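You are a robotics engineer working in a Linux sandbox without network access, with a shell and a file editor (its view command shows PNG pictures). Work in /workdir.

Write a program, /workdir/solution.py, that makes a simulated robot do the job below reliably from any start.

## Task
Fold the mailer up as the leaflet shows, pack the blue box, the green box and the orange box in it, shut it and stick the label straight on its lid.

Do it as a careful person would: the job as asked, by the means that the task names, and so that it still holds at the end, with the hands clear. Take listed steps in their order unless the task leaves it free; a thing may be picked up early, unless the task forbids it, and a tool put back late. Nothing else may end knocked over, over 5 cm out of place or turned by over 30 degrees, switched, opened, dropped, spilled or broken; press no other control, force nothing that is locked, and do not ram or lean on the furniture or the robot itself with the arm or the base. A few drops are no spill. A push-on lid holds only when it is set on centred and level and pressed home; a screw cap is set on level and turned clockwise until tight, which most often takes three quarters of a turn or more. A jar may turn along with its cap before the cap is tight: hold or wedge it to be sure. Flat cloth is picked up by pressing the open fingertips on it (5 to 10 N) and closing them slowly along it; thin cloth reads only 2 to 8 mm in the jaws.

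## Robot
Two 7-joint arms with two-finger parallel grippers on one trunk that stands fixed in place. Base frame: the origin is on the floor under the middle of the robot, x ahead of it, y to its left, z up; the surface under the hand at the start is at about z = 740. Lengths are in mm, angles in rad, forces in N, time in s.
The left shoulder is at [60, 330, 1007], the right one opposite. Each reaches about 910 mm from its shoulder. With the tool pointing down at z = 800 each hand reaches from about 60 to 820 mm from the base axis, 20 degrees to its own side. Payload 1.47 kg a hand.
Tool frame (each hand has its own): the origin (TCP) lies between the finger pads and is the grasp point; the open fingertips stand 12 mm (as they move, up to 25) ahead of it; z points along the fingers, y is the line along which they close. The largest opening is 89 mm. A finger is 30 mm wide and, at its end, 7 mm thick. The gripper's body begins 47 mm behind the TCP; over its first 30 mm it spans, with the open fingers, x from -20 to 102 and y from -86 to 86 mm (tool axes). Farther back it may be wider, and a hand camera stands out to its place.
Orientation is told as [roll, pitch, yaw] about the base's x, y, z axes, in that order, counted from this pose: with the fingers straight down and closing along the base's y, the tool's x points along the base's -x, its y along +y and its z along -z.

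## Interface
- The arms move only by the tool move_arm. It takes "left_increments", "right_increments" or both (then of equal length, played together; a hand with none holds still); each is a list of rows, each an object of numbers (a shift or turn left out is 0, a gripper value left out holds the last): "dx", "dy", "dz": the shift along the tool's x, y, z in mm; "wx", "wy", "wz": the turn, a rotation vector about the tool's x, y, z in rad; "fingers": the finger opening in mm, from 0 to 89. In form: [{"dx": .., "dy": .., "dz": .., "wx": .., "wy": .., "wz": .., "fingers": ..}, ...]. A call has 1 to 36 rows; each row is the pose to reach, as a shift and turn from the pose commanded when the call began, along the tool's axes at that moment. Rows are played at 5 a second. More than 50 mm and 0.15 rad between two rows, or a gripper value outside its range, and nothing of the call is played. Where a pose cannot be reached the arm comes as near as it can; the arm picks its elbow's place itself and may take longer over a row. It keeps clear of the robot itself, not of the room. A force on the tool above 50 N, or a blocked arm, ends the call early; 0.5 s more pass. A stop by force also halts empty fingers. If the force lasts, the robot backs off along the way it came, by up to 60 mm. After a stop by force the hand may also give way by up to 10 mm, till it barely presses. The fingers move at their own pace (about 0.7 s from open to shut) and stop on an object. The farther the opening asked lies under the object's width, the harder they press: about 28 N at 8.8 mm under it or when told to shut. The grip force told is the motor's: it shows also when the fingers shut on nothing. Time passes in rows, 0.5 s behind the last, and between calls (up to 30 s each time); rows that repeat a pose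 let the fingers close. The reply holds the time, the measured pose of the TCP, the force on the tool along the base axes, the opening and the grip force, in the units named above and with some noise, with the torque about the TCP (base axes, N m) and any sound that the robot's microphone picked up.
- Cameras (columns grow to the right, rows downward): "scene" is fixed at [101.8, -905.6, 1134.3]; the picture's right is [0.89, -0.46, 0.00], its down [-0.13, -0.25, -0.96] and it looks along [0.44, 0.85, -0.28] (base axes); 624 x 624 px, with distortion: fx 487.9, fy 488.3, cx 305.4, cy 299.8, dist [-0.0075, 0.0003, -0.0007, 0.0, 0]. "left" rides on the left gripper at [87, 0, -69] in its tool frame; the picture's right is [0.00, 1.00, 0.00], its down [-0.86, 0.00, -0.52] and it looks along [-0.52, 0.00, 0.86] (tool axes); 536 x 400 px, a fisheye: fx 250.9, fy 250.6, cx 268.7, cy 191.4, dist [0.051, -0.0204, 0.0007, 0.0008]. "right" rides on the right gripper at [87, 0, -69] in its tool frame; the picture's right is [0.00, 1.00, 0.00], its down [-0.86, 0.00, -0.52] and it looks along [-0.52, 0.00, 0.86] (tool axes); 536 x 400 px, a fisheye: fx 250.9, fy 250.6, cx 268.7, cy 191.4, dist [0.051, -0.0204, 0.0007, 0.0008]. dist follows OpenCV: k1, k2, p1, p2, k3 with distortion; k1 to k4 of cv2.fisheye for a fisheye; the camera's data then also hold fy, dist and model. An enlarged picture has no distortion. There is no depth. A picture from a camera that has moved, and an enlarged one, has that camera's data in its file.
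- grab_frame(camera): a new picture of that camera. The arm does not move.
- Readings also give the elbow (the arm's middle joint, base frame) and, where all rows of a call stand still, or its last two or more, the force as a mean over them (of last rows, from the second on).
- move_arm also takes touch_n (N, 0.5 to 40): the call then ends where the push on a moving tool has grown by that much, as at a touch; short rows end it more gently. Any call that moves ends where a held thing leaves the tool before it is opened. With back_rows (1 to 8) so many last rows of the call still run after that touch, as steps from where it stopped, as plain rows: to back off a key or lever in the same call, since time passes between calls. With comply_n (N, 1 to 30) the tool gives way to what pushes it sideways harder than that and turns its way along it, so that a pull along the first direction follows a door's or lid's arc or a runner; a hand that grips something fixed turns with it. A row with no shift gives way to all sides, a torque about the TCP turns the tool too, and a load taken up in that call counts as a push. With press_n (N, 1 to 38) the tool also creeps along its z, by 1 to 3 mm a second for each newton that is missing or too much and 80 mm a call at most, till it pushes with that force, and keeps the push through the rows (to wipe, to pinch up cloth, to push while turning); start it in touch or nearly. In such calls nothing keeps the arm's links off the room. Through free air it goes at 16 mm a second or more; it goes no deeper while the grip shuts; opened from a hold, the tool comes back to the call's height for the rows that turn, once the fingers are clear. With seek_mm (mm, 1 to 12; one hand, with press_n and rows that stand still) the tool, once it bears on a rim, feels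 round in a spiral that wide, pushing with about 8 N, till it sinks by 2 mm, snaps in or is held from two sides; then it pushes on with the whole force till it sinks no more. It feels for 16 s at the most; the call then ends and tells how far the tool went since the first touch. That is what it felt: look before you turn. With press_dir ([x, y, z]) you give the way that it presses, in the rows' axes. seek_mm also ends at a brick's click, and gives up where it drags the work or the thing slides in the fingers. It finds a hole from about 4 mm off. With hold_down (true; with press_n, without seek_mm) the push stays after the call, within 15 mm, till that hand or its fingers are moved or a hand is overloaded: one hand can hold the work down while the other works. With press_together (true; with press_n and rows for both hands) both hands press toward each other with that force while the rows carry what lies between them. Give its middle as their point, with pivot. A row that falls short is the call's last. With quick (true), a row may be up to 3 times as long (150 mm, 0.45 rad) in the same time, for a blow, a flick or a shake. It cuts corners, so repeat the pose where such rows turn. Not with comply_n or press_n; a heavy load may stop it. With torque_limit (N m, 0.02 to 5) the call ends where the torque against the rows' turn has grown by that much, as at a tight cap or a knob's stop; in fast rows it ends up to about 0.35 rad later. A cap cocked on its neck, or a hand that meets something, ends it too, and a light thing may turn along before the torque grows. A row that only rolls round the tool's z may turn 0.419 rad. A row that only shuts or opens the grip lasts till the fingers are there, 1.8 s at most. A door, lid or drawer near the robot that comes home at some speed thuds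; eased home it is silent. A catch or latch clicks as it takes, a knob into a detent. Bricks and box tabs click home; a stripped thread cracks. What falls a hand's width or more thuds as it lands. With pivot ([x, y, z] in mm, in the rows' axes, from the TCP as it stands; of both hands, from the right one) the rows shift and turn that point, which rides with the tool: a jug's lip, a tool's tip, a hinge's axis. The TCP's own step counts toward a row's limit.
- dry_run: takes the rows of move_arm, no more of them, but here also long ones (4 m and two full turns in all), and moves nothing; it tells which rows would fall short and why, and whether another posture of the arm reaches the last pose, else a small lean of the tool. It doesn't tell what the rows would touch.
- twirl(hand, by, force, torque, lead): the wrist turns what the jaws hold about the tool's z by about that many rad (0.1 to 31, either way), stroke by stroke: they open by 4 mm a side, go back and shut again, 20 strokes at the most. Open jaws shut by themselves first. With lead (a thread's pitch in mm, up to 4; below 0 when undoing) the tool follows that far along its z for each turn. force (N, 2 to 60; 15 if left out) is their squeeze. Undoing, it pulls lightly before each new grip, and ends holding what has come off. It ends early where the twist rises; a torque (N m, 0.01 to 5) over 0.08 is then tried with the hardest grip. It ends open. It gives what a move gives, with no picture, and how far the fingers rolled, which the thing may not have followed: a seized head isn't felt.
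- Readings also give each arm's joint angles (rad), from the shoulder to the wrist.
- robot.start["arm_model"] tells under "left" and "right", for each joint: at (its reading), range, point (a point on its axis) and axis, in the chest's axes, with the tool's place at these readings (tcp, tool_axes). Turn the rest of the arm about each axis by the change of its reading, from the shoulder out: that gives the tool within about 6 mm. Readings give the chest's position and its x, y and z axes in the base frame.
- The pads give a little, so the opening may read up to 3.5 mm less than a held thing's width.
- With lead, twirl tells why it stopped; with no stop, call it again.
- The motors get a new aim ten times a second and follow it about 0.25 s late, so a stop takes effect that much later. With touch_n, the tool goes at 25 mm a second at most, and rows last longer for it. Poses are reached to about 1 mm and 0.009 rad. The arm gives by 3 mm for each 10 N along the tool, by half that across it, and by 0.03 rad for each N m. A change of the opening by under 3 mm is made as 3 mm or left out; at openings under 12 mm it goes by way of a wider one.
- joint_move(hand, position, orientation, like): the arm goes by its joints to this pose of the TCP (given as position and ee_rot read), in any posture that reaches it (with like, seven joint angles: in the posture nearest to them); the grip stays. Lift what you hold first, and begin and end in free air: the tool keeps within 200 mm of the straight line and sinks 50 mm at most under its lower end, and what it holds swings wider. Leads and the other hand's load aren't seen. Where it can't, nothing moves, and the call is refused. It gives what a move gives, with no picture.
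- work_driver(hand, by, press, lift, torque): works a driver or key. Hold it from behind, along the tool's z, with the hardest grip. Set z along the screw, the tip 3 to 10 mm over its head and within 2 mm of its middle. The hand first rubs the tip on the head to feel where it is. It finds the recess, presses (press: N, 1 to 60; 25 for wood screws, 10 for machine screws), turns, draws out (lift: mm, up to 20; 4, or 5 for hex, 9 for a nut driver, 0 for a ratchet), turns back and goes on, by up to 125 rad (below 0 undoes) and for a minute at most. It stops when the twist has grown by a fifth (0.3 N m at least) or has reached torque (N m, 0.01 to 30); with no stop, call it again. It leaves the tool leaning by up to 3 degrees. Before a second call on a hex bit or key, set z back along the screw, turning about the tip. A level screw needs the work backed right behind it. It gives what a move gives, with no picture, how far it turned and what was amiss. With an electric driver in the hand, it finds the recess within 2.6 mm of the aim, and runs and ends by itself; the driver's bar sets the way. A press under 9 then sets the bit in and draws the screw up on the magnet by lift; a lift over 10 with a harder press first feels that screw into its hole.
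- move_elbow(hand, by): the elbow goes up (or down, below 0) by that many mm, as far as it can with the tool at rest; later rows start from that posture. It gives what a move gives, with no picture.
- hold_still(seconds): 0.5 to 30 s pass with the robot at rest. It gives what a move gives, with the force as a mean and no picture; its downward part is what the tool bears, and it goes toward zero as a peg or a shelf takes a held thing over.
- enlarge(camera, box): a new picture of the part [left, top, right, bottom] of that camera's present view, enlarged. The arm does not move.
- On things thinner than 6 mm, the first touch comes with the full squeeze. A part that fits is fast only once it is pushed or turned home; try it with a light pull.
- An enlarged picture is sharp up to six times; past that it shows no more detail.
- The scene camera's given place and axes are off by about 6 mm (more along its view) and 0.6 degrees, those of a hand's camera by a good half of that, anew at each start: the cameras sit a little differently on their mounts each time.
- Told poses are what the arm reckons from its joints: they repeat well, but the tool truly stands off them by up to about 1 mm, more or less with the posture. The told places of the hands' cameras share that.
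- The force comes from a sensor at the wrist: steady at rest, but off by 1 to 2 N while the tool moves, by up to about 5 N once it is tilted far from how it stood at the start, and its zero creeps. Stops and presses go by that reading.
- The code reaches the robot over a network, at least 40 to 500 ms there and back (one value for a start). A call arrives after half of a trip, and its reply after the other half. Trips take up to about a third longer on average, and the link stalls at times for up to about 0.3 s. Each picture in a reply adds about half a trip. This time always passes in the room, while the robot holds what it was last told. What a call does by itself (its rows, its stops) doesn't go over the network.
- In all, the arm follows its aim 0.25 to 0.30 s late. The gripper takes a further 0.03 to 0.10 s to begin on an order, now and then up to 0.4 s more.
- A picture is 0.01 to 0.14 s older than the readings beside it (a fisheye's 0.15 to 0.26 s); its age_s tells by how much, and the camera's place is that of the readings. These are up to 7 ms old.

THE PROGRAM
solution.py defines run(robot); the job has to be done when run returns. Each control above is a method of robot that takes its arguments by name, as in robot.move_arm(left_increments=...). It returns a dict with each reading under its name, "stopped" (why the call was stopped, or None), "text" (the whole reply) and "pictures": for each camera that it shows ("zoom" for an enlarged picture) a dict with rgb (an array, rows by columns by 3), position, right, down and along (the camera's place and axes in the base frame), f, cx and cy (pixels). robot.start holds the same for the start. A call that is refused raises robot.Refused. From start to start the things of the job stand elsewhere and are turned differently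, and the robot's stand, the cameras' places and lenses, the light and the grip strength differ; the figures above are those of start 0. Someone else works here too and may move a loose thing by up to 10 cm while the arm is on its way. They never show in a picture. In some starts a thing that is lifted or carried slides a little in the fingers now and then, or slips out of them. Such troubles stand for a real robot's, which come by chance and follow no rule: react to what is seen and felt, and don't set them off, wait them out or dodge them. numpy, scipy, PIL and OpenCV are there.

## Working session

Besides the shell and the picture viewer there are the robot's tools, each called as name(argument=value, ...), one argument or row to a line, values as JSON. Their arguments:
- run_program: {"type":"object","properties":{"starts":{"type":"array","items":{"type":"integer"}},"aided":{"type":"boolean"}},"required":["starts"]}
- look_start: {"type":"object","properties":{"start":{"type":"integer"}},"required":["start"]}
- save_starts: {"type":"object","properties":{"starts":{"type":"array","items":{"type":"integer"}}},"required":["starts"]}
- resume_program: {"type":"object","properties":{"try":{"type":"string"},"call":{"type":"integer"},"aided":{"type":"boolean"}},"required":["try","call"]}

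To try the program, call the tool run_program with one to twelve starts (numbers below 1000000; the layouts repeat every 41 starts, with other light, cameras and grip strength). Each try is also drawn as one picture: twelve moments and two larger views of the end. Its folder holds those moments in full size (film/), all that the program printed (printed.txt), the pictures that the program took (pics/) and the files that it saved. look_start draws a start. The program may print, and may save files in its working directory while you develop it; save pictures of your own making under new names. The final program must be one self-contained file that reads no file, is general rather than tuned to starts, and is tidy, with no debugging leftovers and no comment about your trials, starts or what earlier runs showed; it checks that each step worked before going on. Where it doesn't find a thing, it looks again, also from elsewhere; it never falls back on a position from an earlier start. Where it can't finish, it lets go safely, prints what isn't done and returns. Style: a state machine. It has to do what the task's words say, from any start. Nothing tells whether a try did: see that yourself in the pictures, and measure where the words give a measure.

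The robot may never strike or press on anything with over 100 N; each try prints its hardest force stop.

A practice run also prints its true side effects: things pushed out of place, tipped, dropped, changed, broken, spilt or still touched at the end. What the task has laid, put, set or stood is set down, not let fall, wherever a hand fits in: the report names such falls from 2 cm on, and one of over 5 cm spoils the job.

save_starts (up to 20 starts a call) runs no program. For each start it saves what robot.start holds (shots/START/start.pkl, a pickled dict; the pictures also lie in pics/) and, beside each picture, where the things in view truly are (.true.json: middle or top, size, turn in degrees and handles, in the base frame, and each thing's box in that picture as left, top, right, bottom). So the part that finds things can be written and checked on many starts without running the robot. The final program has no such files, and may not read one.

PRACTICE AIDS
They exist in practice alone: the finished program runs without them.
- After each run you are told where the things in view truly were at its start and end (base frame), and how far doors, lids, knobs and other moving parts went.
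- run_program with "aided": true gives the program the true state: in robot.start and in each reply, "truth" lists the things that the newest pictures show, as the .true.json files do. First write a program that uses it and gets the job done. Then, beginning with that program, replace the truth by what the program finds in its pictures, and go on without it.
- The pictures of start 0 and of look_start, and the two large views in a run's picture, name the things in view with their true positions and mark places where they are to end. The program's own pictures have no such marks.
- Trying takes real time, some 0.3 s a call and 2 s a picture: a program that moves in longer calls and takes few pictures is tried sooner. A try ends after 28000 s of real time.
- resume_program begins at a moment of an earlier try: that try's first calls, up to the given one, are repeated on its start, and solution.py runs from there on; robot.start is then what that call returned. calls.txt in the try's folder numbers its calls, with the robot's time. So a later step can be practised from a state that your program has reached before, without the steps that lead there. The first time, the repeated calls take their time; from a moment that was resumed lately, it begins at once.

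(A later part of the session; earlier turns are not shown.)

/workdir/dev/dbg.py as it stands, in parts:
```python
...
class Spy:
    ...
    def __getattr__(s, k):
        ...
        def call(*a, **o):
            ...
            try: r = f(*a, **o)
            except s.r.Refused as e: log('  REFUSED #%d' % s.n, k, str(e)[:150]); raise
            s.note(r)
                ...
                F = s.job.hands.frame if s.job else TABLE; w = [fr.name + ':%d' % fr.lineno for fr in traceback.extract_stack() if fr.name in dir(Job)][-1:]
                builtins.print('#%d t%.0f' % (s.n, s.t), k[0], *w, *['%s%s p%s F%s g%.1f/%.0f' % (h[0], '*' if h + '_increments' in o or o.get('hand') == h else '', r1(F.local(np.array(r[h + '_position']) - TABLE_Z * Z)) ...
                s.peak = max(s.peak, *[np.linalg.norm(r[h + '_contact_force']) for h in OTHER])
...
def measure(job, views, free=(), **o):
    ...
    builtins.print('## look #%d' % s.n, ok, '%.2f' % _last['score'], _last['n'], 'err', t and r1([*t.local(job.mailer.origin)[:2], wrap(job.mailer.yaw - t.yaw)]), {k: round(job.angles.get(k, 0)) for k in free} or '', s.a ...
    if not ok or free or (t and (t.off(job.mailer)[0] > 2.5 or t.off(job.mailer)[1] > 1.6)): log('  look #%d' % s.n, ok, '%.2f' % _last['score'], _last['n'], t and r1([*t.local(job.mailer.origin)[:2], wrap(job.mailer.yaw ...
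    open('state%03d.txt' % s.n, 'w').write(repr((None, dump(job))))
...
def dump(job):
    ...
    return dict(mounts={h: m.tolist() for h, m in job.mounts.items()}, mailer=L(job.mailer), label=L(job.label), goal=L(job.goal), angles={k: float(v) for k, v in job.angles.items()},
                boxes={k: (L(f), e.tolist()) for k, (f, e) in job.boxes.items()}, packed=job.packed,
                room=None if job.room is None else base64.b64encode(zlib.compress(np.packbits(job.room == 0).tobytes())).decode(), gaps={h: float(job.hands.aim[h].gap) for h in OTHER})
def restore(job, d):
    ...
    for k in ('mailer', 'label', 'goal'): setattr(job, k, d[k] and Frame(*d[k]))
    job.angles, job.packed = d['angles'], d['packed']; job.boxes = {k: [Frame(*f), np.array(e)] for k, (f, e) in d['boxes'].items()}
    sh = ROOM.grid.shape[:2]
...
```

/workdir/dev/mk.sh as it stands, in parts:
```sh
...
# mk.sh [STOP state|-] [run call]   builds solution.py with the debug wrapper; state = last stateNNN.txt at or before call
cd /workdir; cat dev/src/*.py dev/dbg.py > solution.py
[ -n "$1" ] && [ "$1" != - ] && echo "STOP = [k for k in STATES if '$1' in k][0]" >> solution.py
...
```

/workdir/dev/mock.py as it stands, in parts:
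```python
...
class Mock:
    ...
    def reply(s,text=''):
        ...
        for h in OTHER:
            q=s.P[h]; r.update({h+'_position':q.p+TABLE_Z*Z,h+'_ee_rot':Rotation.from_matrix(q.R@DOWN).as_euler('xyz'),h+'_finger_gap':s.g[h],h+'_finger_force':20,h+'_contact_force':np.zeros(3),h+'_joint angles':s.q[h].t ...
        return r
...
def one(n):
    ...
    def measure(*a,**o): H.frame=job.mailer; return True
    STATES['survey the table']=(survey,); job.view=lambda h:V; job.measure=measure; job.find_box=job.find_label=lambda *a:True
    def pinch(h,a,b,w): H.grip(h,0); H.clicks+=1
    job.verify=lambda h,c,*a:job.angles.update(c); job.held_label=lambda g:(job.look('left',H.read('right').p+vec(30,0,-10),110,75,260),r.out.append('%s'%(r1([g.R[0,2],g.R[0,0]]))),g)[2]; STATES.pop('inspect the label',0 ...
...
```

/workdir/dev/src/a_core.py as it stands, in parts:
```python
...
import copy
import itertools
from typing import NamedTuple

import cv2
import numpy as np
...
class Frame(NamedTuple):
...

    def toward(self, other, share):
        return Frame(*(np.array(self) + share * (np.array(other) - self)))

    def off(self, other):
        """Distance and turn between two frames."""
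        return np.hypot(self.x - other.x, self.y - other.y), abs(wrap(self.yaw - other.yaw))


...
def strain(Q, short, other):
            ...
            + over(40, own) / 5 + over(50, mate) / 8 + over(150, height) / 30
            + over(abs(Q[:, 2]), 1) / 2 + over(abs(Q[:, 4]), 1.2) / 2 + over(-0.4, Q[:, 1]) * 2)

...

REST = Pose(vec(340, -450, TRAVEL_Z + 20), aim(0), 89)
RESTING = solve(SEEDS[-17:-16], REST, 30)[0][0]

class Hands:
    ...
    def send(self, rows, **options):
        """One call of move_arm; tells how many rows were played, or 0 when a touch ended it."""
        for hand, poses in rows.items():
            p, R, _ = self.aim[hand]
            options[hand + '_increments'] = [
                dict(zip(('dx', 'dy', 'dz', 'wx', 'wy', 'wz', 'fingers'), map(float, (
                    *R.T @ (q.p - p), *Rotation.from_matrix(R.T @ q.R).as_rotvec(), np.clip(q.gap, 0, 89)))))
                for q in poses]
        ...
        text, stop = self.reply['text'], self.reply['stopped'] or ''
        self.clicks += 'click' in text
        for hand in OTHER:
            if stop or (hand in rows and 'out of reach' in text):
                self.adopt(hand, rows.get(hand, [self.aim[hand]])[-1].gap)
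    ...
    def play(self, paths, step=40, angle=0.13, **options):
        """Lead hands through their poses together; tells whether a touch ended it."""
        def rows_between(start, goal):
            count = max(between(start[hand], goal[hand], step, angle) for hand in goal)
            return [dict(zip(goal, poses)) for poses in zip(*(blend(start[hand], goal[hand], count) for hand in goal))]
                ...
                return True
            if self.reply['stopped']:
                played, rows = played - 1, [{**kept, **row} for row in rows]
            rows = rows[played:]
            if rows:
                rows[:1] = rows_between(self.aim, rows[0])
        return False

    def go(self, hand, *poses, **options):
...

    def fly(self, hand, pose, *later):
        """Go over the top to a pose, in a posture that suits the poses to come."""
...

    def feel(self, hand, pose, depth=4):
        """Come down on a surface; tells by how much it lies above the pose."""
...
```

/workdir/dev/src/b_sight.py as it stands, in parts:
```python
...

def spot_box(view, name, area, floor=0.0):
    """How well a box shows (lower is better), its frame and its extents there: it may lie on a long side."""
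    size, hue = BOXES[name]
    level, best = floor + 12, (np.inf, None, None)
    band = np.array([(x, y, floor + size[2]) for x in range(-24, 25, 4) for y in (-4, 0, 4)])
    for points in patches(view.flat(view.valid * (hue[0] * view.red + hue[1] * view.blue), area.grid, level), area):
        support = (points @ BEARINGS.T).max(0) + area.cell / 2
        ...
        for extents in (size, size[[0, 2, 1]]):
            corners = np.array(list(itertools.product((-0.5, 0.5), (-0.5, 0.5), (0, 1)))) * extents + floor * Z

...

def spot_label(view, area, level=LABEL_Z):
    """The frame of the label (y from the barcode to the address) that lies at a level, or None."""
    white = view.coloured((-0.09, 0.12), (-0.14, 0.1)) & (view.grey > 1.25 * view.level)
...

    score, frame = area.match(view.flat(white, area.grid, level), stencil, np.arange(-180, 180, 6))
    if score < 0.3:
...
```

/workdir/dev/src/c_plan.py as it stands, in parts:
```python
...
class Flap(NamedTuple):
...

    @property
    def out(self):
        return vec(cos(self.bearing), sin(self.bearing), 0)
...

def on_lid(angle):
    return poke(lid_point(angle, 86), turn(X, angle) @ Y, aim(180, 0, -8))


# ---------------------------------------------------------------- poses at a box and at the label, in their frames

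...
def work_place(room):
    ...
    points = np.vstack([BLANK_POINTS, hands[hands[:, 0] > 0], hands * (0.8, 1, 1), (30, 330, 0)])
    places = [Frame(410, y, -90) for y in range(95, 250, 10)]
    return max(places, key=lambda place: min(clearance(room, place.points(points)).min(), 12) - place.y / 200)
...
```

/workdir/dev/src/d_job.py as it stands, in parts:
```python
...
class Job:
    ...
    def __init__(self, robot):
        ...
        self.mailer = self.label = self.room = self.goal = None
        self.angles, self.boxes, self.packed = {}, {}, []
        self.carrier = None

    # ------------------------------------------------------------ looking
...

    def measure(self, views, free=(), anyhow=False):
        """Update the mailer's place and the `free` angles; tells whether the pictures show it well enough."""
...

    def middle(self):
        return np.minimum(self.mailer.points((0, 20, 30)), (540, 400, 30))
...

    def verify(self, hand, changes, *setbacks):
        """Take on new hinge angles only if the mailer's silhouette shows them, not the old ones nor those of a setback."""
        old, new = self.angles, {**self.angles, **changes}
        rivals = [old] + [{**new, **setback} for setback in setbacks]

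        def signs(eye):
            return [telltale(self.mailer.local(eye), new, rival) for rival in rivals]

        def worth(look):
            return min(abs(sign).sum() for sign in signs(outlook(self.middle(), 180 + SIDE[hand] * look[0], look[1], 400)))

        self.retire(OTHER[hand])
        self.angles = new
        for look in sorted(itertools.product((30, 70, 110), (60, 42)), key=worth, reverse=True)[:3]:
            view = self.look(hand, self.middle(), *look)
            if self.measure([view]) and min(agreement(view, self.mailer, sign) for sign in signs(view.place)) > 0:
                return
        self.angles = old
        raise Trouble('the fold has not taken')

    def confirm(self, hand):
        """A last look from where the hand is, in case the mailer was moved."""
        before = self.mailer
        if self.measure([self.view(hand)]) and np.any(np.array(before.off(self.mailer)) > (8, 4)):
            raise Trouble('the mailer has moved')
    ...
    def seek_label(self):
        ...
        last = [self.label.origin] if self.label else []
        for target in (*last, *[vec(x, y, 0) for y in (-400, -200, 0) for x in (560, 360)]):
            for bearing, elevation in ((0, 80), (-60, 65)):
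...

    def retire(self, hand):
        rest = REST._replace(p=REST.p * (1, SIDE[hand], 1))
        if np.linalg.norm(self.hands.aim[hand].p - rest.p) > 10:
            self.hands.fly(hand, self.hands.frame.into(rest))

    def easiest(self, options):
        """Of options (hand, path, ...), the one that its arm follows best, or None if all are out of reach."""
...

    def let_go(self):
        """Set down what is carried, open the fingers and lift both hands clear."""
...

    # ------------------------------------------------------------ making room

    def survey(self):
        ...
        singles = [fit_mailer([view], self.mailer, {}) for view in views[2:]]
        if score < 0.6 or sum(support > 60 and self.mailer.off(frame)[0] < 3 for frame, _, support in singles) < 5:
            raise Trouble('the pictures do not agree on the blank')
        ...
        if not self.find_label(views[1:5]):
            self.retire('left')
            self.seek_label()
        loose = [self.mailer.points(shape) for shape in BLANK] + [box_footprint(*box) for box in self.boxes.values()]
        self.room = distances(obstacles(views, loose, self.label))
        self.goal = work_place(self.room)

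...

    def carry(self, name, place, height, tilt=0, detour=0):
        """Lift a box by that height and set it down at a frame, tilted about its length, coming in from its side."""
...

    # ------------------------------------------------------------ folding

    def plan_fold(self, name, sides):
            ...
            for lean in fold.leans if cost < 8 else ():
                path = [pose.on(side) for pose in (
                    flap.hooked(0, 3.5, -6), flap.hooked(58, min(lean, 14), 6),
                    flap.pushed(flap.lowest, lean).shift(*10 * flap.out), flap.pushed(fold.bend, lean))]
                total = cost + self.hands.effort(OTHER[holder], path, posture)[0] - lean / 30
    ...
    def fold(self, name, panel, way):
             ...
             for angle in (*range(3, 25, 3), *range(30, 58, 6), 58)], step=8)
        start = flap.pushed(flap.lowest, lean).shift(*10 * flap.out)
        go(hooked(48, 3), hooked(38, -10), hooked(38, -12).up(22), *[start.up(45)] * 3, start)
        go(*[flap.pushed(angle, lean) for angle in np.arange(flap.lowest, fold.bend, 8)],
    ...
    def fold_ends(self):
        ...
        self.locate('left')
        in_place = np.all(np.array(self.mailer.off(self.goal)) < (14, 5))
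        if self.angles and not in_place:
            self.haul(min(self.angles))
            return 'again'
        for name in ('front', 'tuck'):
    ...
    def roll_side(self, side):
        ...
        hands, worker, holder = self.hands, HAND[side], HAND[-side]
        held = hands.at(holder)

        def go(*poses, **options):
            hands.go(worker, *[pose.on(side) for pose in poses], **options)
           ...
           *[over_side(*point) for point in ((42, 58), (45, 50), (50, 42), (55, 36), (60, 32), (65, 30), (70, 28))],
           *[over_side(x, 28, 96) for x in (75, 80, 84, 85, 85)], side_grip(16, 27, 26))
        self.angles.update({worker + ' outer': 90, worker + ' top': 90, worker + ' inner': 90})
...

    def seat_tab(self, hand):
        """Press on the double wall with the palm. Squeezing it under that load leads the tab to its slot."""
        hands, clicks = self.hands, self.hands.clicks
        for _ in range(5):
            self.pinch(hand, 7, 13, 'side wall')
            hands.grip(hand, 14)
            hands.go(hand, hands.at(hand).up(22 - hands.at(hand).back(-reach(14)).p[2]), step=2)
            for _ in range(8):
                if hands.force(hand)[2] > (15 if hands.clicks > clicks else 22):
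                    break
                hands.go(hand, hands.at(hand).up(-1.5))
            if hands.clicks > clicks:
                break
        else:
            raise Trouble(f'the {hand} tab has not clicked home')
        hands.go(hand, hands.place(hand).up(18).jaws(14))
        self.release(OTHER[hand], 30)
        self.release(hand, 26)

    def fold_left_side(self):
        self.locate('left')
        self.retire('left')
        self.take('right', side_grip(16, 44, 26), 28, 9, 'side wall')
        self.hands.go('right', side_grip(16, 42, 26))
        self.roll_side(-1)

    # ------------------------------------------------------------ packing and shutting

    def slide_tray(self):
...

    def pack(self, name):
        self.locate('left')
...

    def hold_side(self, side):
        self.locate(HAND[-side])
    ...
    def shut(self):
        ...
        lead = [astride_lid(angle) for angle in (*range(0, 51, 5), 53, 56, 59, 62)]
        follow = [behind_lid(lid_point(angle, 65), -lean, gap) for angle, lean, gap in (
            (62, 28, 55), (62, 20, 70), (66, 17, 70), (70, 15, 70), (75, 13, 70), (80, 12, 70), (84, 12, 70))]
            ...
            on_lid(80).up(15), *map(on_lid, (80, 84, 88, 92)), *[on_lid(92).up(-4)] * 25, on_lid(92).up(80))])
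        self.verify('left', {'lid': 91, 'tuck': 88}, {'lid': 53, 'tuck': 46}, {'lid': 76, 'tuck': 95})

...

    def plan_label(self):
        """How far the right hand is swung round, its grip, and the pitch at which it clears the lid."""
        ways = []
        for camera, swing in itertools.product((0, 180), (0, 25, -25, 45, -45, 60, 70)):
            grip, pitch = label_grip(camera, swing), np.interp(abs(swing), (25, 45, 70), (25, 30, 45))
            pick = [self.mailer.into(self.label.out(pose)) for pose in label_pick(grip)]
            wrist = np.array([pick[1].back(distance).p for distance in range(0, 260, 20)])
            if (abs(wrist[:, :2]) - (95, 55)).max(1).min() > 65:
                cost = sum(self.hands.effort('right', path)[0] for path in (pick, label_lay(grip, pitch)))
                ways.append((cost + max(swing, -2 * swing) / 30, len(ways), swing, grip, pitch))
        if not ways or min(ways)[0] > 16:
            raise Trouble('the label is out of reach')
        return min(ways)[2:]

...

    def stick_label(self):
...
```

```bash
cd /workdir && cp -r dev/src dev/src_066 && python - <<'E'
import re
def sub(f, a, b, n=1):
    s=open(f).read(); assert s.count(a)>=1, (f,a[:60]); assert n==0 or s.count(a)==n, (f,a[:60],s.count(a)); open(f,'w').write(s.replace(a,b))
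A,B,C,D=['dev/src/'+x for x in ('a_core.py','b_sight.py','c_plan.py','d_job.py')]
sub(A,"import itertools\nfrom typing","import itertools\nimport re\nfrom contextlib import suppress\nfrom typing")
sub(A,"""            + over(abs(Q[:, 2]), 1) / 2 + over(abs(Q[:, 4]), 1.2) / 2 + over(-0.4, Q[:, 1]) * 2)""",
"""            + over(abs(Q[:, 2]), 1) / 2 + over(abs(Q[:, 4]), 1.2) / 2 + over(-0.4, Q[:, 1]) * 2 + over(0.75, Q[:, 3]) * 8)""")
sub(A,"""REST = Pose(vec(340, -450, TRAVEL_Z + 20), aim(0), 89)
RESTING = solve(SEEDS[-17:-16], REST, 30)[0][0]""","""REST = {hand: Pose(vec(340, -450 * side, TRAVEL_Z + 20), aim(0), 89) for hand, side in SIDE.items()}
RESTING = solve(SEEDS[-17:-16], REST['right'], 30)[0][0]""")
sub(A,"""        self.clicks += 'click' in text
        for hand in OTHER:
            if stop or (hand in rows and 'out of reach' in text):""","""        short = re.search(r'out of reach.*?row (\\d+).*?short by ([\\d.]+) mm and ([\\d.]+) rad', text)
        self.clicks += 'click' in text
        for hand in OTHER:
            if stop or (short and hand in rows):""")
sub(A,"""        for hand, poses in rows.items():
            if np.linalg.norm(self.aim[hand].p - poses[-1].p) > 12 and 'out of reach' in text:
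                raise Trouble(f'the {hand} hand cannot reach')
        return len(poses)
""","""        if short and (float(short[2]) > 15 or float(short[3]) > 0.1):
            raise Trouble('the arm cannot reach')
        return int(short[1]) if short else len(poses)
""")
sub(A,"""        def rows_between(start, goal):
            count""","""        def rows_between(start, goal, step=step, angle=angle):
            count""")
sub(A,"""            if self.reply['stopped']:
                played, rows = played - 1, [{**kept, **row} for row in rows]
            rows = rows[played:]
            if rows:
                rows[:1] = rows_between(self.aim, rows[0])
        return False
""","""            if self.reply['stopped']:
                rows = [{**kept, **row} for row in rows[played - 1:]]
                rows[:1] = rows_between(self.aim, rows[0])
            else:
                rows = rows[played:] and rows_between(self.aim, rows[played], 49, 0.145) + rows[played + 1:]
        return False
""")
s=open(A).read(); i=s.index("    def fly(self"); j=s.index("    def feel(self")
s=s[:i]+'''    def jump(self, hand, pose, choices):
        """Go by the joints to a pose of the table frame, in the first of some postures to which there is a way."""
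        for like in choices:
            with suppress(self.robot.Refused):
                self.reply = self.robot.joint_move(
                    hand=hand, position=(pose.p + TABLE_Z * Z).tolist(), like=like.tolist(),
                    orientation=Rotation.from_matrix(pose.R @ DOWN).as_euler('xyz').tolist())
                self.adopt(hand, self.aim[hand].gap)
                return True
        return False

    def fly(self, hand, pose, *later):
        """Go over the top to a pose, in a posture that suits the poses to come."""
        if self.aim[hand].p[2] < TRAVEL_Z - 5:
            self.go(hand, *[self.over(hand, self.at(hand), z) for z in (130, TRAVEL_Z)], step=48)
        path = [self.frame.out(q) for q in (self.over(hand, pose), pose, *later)]
        Q, cost = postures(hand, path, self.joints(OTHER[hand]), self.joints(hand))
        if cost[0] > cost.min() + 0.7 or between(self.aim[hand], path[0], np.inf, 2.8) > 1:
            choices = Q[1 + np.argsort(cost[1:])[:6]]
            if not self.jump(hand, path[0], choices) and cost[0] > cost.min() + 4:
                self.go(hand, self.frame.into(REST[hand]).jaws(self.aim[hand].gap))
                self.jump(hand, path[0], choices)
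        self.go(hand, *[self.over(hand, pose, z) for z in (TRAVEL_Z, 130)], pose, step=48)

'''+s[j:]
open(A,'w').write(s)

sub(B,'''def spot_label(view, area, level=LABEL_Z):
    """The frame of the label (y from the barcode to the address) that lies at a level, or None."""''',
'''def spot_label(view, area, level=LABEL_Z, yaw=None):
    """The frame of the label (y from the barcode to the address) that lies at a level, at about a yaw; or None."""''')
sub(B,"""    score, frame = area.match(view.flat(white, area.grid, level), stencil, np.arange(-180, 180, 6))""",
"""    yaws = np.arange(-180, 180, 6) if yaw is None else yaw + np.arange(-48, 49, 6)
    score, frame = area.match(view.flat(white, area.grid, level), stencil, yaws)""")
sub(B,'''def spot_box(view, name, area, floor=0.0):''','''def tint(view, name):
    """How strongly each pixel has a box's colour."""
    red, blue = BOXES[name][1]
    return view.valid * (red * view.red + blue * view.blue)


def spot_box(view, name, area):''')
sub(B,"""    size, hue = BOXES[name]
    level, best = floor + 12, (np.inf, None, None)
    band = np.array([(x, y, floor + size[2]) for x in range(-24, 25, 4) for y in (-4, 0, 4)])
    for points in patches(view.flat(view.valid * (hue[0] * view.red + hue[1] * view.blue), area.grid, level), area):""",
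"""    size, level, best = BOXES[name][0], 12, (np.inf, None, None)
    band = np.array([(x, y, size[2]) for x in range(-24, 25, 4) for y in (-4, 0, 4)])
    for points in patches(view.flat(tint(view, name), area.grid, level), area):""")
sub(B,"(0, 1)))) * extents + floor * Z","(0, 1)))) * extents")
sub(B,'''def spot_label(view''','''def boxes_inside(view, mailer):
    """The boxes that show in the tray."""
    floor = Map(-84, 85, -48, 49, 2)
    return [name for name in BOXES
            if (view.flat(tint(view, name), mailer.points(floor.grid), 20) > 0.35).sum() * floor.cell ** 2 > 400]


def spot_label(view''')

sub(C,"places = [Frame(410, y, -90)","places = [Frame(403, y, -90)")
sub(C,'''def on_lid(angle):
    return poke(lid_point(angle, 86), turn(X, angle) @ Y, aim(180, 0, -8))
''','''def on_lid(angle):
    """One pad stays on the lid while the jaws open bit by bit, so that the other passes out over the front wall."""
    point, gap = lid_point(angle, 65), min(47 + 1.5 * (angle - 64), 71)
    return behind_lid(point, -max(12, np.degrees(np.arcsin((point[2] - 79) / gap))), gap)
''')

sub(D,"""        self.angles, self.boxes, self.packed = {}, {}, []
        self.carrier = None
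""","""        self.angles, self.boxes, self.clicks_before = {}, {}, {}
        self.carrier = self.label_hold = None
""")
s=open(D).read()
def swap(s,a,b,new):
    i=s.index(a); j=s.index(b,i); return s[:i]+new+s[j:]
s=swap(s,"    def measure(self","    def middle(self",'''    def measure(self, views, free=(), search=True, anyhow=False):
        """Update the mailer's place and the `free` angles; tells whether the pictures show it well enough."""
        starts = [self.mailer]
        if search:
            score, rough = spot_mailer(views, self.angles, self.mailer, anyhow)
            if score < 0.45:
                return False
            starts = [rough] if rough.near(self.mailer, 8, 4) else [rough, self.mailer]
        loose = sorted({*free, *(name for name in SPRINGY if name in self.angles)})
        frame, angles, support = max((fit_mailer(views, start, self.angles, loose) for start in starts), key=lambda fit: fit[2])
        if support < 35:
            return False
        self.mailer = self.hands.frame = frame
        self.angles.update({name: angles[name] for name in free})
        return True

''')
s=swap(s,"    def verify(self","    def confirm(self",'''    def verify(self, hand, changes, *setbacks):
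        """Take on new hinge angles if the mailer's silhouette shows them; else the old ones or those of a setback."""
        new = {**self.angles, **changes}
        rivals = [self.angles] + [{**new, **setback} for setback in setbacks]

        def signs(eye):
            return [telltale(self.mailer.local(eye), new, rival) for rival in rivals]

        def worth(look):
            return min(abs(sign).sum() for sign in signs(outlook(self.middle(), 180 + SIDE[hand] * look[0], look[1], 400)))

        self.retire(OTHER[hand])
        self.angles, evidence = new, np.zeros(len(rivals))
        for look in sorted(itertools.product((30, 70, 110), (60, 42)), key=worth, reverse=True)[:3]:
            view = self.look(hand, self.middle(), *look)
            self.measure([view], search=False)
            scores, sizes = np.transpose([(agreement(view, self.mailer, sign), abs(sign).sum()) for sign in signs(view.place)])
            if scores.min() > 0.3:
                return
            evidence += scores * sizes
        self.angles = rivals[evidence.argmin()]
        raise Trouble('the fold has not taken')

''')
s=s.replace("if self.measure([self.view(hand)]) and np.any(np.array(before.off(self.mailer)) > (8, 4)):","if self.measure([self.view(hand)]) and not before.near(self.mailer, 8, 4):")
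s=s.replace("for y in (-400, -200, 0) for x in (560, 360)]","for y in (-400, -200, 0) for x in (530, 360)]")
s=swap(s,"    def retire(self","    def easiest(",'''    def retire(self, hand):
        if np.linalg.norm(self.hands.aim[hand].p - REST[hand].p) > 10:
            self.hands.fly(hand, self.hands.frame.into(REST[hand]))

''')
s=swap(s,"    def let_go(self","    # ------------------------------------------------------------ making room",'''    def let_go(self, for_good=False):
        """Set down what is carried, open the fingers and lift both hands clear. The label is kept for another try."""
        hands = self.hands
        if for_good and self.label_hold:
            self.carrier, self.label_hold = 'right', None
        for hand in OTHER:
            with suppress(Trouble):
                if hand == self.carrier:
                    hands.go(hand, hands.at(hand).up(8 - hands.at(hand).p[2]), step=5, touch_n=4)
            with suppress(Trouble):
                if hands.at(hand).p[2] < 250 and not (self.label_hold and hand == 'right'):
                    self.release(hand, min(hands.gap(hand) + 20, 89), 40)
            with suppress(Trouble):
                hands.go(hand, *[hands.over(hand, hands.at(hand), z) for z in (130, TRAVEL_Z)])
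        self.carrier = None

''')
s=s.replace("if score < 0.6 or sum(support > 60 and self.mailer.off(frame)[0] < 3 for","if score < 0.6 or sum(support > 60 and self.mailer.near(frame, 3, 3) for")
s=swap(s,"    def carry(self","    # ------------------------------------------------------------ folding",'''    def approach(self, name, way):
        """Bring the better hand just over a box, looking at it twice on the way down. Gives the hand and its grip."""
        hands = self.hands

        def grips():
            frame, extents = self.boxes[name]
            return [hands.frame.into(frame._replace(yaw=frame.yaw + flip).out(box_grip(extents))) for flip in (0, 180)]

        def corrected(grip):
            x, y, _ = self.boxes[name][0]
            if not self.find_box(name, [self.view(hand)], Map(x - 170, x + 170, y - 170, y + 170, 1.5)):
                self.seek_box(name)
                return None
            return next((other for other in grips() if between(other, grip, 25, 0.4) == 1), None)

        for _ in range(5):
            best = self.easiest([(hand, way(grip)) for hand in OTHER for grip in grips()])
            if not best:
                raise Trouble(f'the {name} box is out of reach')
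            hand, path = best
            self.retire(OTHER[hand])
            hands.fly(hand, hands.over(hand, path[0], 135).jaws(89), *path)
            grip = corrected(path[0])
            if grip:
                hands.go(hand, grip.up(40).jaws(89))
                grip = corrected(grip)
            if grip:
                return hand, grip
        raise Trouble(f'the {name} box does not stay in view')

    def carry(self, name, place, height, tilt=0, detour=0):
        """Lift a box by that height and set it down at a frame, tilted about its length, coming in from its side."""
        def way(grip):
            extents = self.boxes[name][1]
            down = place.out(box_grip(extents).about(vec(0, 0, 0), turn(X, tilt)).up(extents[1] / 2 * abs(sin(tilt))))
            return [grip, grip.up(height), down.shift(np.sign(grip.p[0]) * detour, 0, height), down.up(height), down]

        def check():
            if hands.reply[hand + '_finger_force'] < 4:
                self.carrier = None
                raise Trouble(f'the {name} box has slipped from the fingers')

        hands, (hand, grip) = self.hands, self.approach(name, way)
        width = self.boxes[name][1][1]
        hands.go(hand, *[grip.up(25).jaws(width + 16)] * 2)
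        if hands.go(hand, grip.jaws(width + 16), step=5, touch_n=6) or not width - 3.7 < hands.grip(hand, grip.gap) < width + 3:
            raise Trouble(f'the fingers have missed the {name} box')
        self.carrier = hand
        _, lifted, *over, down = way(grip)
        for poses in ([lifted], over + over[-1:]):
            hands.go(hand, *poses, step=25, angle=0.1)
            check()
        if hands.go(hand, *[down.up(min(height, 45))] * 2, step=5, touch_n=4):
            hands.go(hand, *over[::-1], lifted, step=25, angle=0.1)
            raise Trouble(f'the {name} box has met the rim')
        check()
        hands.go(hand, down.up(-4), step=3, touch_n=2.5)
        self.carrier = None
        hands.grip(hand, width + 7)
        hands.go(hand, hands.at(hand).back(40), hands.at(hand).back(40).above(130))

''')
s=s.replace("""                path = [pose.on(side) for pose in (
                    flap.hooked(0, 3.5, -6), flap.hooked(58, min(lean, 14), 6),
                    flap.pushed(flap.lowest, lean).shift(*10 * flap.out), flap.pushed(fold.bend, lean))]""",
"""                path = [pose.on(side) for pose in (
                    flap.hooked(0, 3.5, -6), flap.hooked(58, min(lean, 14), 6), flap.entry(lean).up(45), flap.entry(lean),
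                    flap.pushed(fold.bend, lean))]""")
s=s.replace("""        start = flap.pushed(flap.lowest, lean).shift(*10 * flap.out)
        go(hooked(48, 3), hooked(38, -10), hooked(38, -12).up(22), *[start.up(45)] * 3, start)""",
"""        go(hooked(48, 3), hooked(38, -10), hooked(38, -12).up(22), *[flap.entry(lean).up(45)] * 3, flap.entry(lean))""")
s=s.replace("""        in_place = np.all(np.array(self.mailer.off(self.goal)) < (14, 5))
        if self.angles and not in_place:
            self.haul(min(self.angles))
            return 'again'""","""        in_place = self.mailer.near(self.goal, 10, 5)
        if self.angles and not in_place:
            if not self.clear():
                self.haul(min(self.angles))
            return 'again'""")
s=s.replace("""        held = hands.at(holder)
""","""        held = hands.at(holder)
        self.clicks_before.setdefault(worker, hands.clicks)
""")
s=s.replace("""           *[over_side(x, 28, 96) for x in (75, 80, 84, 85, 85)], side_grip(16, 27, 26))""",
"""           *[over_side(*point, 96) for point in ((75, 28), (80, 29), (84, 30), (85, 31), (85, 31))], side_grip(16, 31.5, 26))""")
s=swap(s,"    def seat_tab(self","    def fold_left_side",'''    def seat_tab(self, hand):
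        """Press on the double wall with the palm. Squeezing it under that load leads the tab to its slot."""
        hands = self.hands

        def clicked():
            return hands.clicks > self.clicks_before[hand]

        for _ in range(6):
            self.pinch(hand, 7, 24, 'side wall')
            if hands.gap(hand) > 13:
                hands.grip(hand, 26)
                hands.go(hand, hands.at(hand).up(2))
                continue
            hands.grip(hand, 14)
            hands.go(hand, hands.at(hand).up(22 - hands.at(hand).back(-reach(14)).p[2]), step=2)
            for _ in range(8):
                if hands.force(hand)[2] > (15 if clicked() else 22):
                    break
                hands.go(hand, hands.at(hand).up(-1.5))
            if clicked():
                break
        else:
            raise Trouble(f'the {hand} tab has not clicked home')
        hands.go(hand, hands.place(hand).up(18).jaws(14))
        self.release(OTHER[hand], 30)
        self.release(hand, 26)

''')
s=swap(s,"    def pack(self","    def hold_side",'''    def pack(self):
        """Look into the tray and put in the next box that is missing."""
        self.locate('left')
        inside = boxes_inside(self.look('left', self.mailer.points(20 * Z), 10, 80, 380), self.mailer)
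        name = next((name for name in SLOTS if name not in inside), None)
        if not name:
            return None
        self.carry(name, Frame(SLOTS[name], 2, 90), 95, -18 * round(SLOTS[name] / 46), 270)
        return 'again'

''')
s=swap(s,"        follow = [behind_lid(lid_point","        self.verify('left', {'lid': 91",'''        follow = [on_lid(angle) for angle in range(64, 93, 2)]
        hands.fly('left', *[pose.on(-1) for pose in (down[0], lead[0], lead[-1], follow[-1])])
        for stage in (down, lead, follow, [follow[-1].up(-3)] * 25, [follow[-1].up(z) for z in (*range(0, 20, 3), 80)]):
            hands.go('left', *[pose.on(-1) for pose in (*stage, stage[-1])])
        hands.go('right', on_rim(-30), on_rim(-30).back(60))
''')
s=swap(s,"    def plan_label(self","    def held_label",'''    def plan_label(self):
        """The right hand's path, how far it is swung round, its grip, and the pitch at which it clears the lid."""
        hands, ways = self.hands, []
        for camera, swing in itertools.product((0, 180), (0, 25, -25, 45, -45, 60, 70)):
            grip, pitch = label_grip(camera, swing), np.interp(abs(swing), (25, 45, 70), (25, 30, 45))
            pick, lay = [self.mailer.into(self.label.out(pose)) for pose in label_pick(grip)], label_lay(grip, pitch)
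            wrist = np.array([pick[1].back(distance).p for distance in range(0, 260, 20)])
            if (abs(wrist[:, :2]) - (95, 55)).max(1).min() > 65:
                onward = [hands.over('right', pick[-1]), hands.over('right', lay[0]), *lay]
                for path, extra in ((pick + onward, 0), (pick, 2 + hands.effort('right', lay)[0])):
                    cost = hands.effort('right', path)[0] + extra + max(swing, -2 * swing) / 30
                    ways.append((cost, len(ways), path, swing, grip, pitch))
        if not ways or min(ways)[0] > 18:
            raise Trouble('the label is out of reach')
        return min(ways)[2:]

''')
s=s.replace("""Map(-90, 90, -90, 90, 2))
            if seen and np.all(np.array(seen.off(TABLE)) < (25, 40)):""","""Map(-90, 90, -90, 90, 2), yaw=0)
            if seen and seen.near(TABLE, 25, 40):""")
s=swap(s,"    def stick_label(self","        hands.grip('right', 10)",'''    def take_label(self):
        """Take the label by its free end and peel it off its feeder."""
        hands = self.hands
        self.retire('left')
        self.seek_label()
        path, *hold = self.plan_label()
        hands.fly('right', path[0].jaws(20), *path)
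        hands.go('right', *[pose.jaws(20) for pose in path[1:3]], step=10)
        hands.go('right', path[2].jaws(14), path[3].jaws(8), path[3])
        self.pinch('right', 0.15, 3, 'label')
        self.label_hold = hold
        hands.go('right', *path[4:7], step=5)

    def stick_label(self):
        """Lay the label's far end on the lid, press that down, let go and wipe the rest on."""
        def dab(x, y, z, lean=0):
            return LABEL_SPOT.out(tips(vec(x, y, LID_Z + z), aim(0, lean, 10)).on(-1 if swing < 0 else 1))

        hands = self.hands
        if not self.label_hold or hands.gap('right') < 0.15:
            self.label_hold = None
            return 'take the label'
        swing, grip, pitch = self.label_hold
        self.locate('left', alone=False)
        self.retire('left')
        hands.fly('right', *label_lay(grip, pitch))
        _, near, down, off, away = label_lay(self.held_label(grip), pitch)
        hands.go('right', near, near, step=8)
        hands.fly('left', dab(0, 28, 40, -15), dab(0, -34, 0))
        self.label_hold = None
        hands.go('right', down, step=2)
        hands.go('left', dab(0, 28, 10, -15), dab(0, 28, 0, -15), step=3)
''')
s=s.replace("""step=5)
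        self.retire('left')

    def inspect""","""step=5)
        self.retire('left')
        return None

    def inspect""")
s=s.replace("bearing, 80, 300), area, LID_Z)","bearing, 80, 300),\n                              area, LID_Z, self.mailer.yaw)")
s=s.replace("if not seen or np.any(np.array(seen.off(wanted)) > (10, 5)):","if not seen or not seen.near(wanted, 10, 5):")
s=s.replace("""    'pack the blue box': (Job.pack, 'blue'),
    'pack the green box': (Job.pack, 'green'),
    'pack the orange box': (Job.pack, 'orange'),
""","""    'pack the boxes': (Job.pack,),
""")
s=s.replace("""    'stick the label on': (Job.stick_label,),""","""    'take the label': (Job.take_label,),
    'stick the label on': (Job.stick_label,),""")
s=s.replace("""            print('Not done: ' + ', '.join(order[order.index(state):]) + '.')""","""            job.let_go(for_good=True)
            print('Not done: ' + ', '.join(order[order.index(state):]) + '.')""")
open(D,'w').write(s)
sub(A,'''    def off(self, other):
        """Distance and turn between two frames."""
        return np.hypot(self.x - other.x, self.y - other.y), abs(wrap(self.yaw - other.yaw))
''','''    def near(self, other, distance, angle):
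        return np.hypot(self.x - other.x, self.y - other.y) < distance and abs(wrap(self.yaw - other.yaw)) < angle
''')
sub(A,'''    def toward(self, other, share):
        return Frame(*(np.array(self) + share * (np.array(other) - self)))

''','')
sub(C,'''    @property
    def lowest(self):''','''    def entry(self, lean):
        """The shut fingers stand just outside the raised edge."""
        return self.pushed(self.lowest, lean).shift(*10 * self.out)

    @property
    def lowest(self):''')
G='dev/dbg.py'
sub(G,"except s.r.Refused as e: log(","except s.r.Refused as e: s.n -= 1; log(")
sub(G,"(t and (t.off(job.mailer)[0] > 2.5 or t.off(job.mailer)[1] > 1.6))","(t and not t.near(job.mailer, 3.5, 1.8))")
sub(G,"packed=job.packed,","hold=job.label_hold and [job.label_hold[0], [L(job.label_hold[1].p), job.label_hold[1].R.tolist()], float(job.label_hold[2])],")
sub(G,"job.angles, job.packed = d['angles'], d['packed'];","h = d.get('hold'); job.label_hold = h and [h[0], Pose(*map(np.array, h[1]), 0), h[2]]; job.angles = d['angles'];")
sub(G,"*notes, file=_tr","*notes, *([r1(r[o['hand'] + '_joint angles'])] if k == 'joint_move' else []), file=_tr")
open(G,'a').write('''_find = Job.find_box
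def find_box(job, name, views, *a):
    ok = _find(job, name, views, *a); s = job.robot; t = s.frame(name + ' box'); f = job.boxes.get(name, [None])[0]
    e = ok and t and r1([*t.local(f.origin)[:2], (f.yaw - t.yaw + 90) % 180 - 90])
    builtins.print('## box #%d' % s.n, name, ok, e, 'cam z%.0f' % views[0].place[2], t and r0(t), file=_tr, flush=True)
    if not ok or (e and max(map(abs, e)) > 3.5): log('  box #%d' % s.n, name, ok, e, 'cam z%.0f' % views[0].place[2])
    return ok
Job.find_box = find_box
''')
E
grep -n "\.off(\|toward\|\.packed\|REST\b" dev/src/*.py dev/dbg.py | grep -v '"""' | cut -c1-150
cd dev; sed -i "s/job.find_box=job.find_label=lambda \*a:True/job.find_box=job.find_label=lambda *a:True; P=[]; M.boxes_inside=lambda *a:(list(P),P.append(list(SLOTS)[min(len(P),2)]))[0]/; s/def pinch(h,a,b,w): H.grip(h,0); H.clicks+=1/def pinch(h,a,b,w): H.grip(h,0); H.clicks+=1; H.reply[h+'_finger_gap']=r.g[h]=a+.1/" mock.py; sed -i "s/r.g\[h\],h+'_finger_force'/max(s.g[h],.5),h+'_finger_force'/; s/h+'_finger_gap':s.g\[h\]/h+'_finger_gap':max(s.g[h],.5)/" mock.py; OMP_NUM_THREADS=1 timeout 500 python mock.py 8 3 5 24
```

```text
dev/src/a_core.py:5:mailer's base, x to the right and y toward the lid; `side` is +1 for right and -1 for left.
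dev/src/a_core.py:272:REST = {hand: Pose(vec(340, -450 * side, TRAVEL_Z + 20), aim(0), 89) for hand, side in SIDE.items()}
dev/src/a_core.py:273:RESTING = solve(SEEDS[-17:-16], REST['right'], 30)[0][0]
dev/src/a_core.py:413:                self.go(hand, self.frame.into(REST[hand]).jaws(self.aim[hand].gap))
dev/src/d_job.py:127:        if np.linalg.norm(self.hands.aim[hand].p - REST[hand].p) > 10:
dev/src/d_job.py:128:            self.hands.fly(hand, self.hands.frame.into(REST[hand]))
8 t1021 n430 jm65 cpu25  approach:1327 left short 9 [-0.9 -0.   0.9  1.8 -0.   1.1 -3. ]; [-0.9, 0.5]
3 t1032 n435 jm67 cpu27  [0.0, 1.0]
5 t1038 n434 jm66 cpu24  [0.0, -1.0]
24 t1032 n436 jm69 cpu25  [0.7, -0.7]
```

```bash
cd /workdir && dev/mk.sh "fold the front wall"
```

```text
(no output)
```

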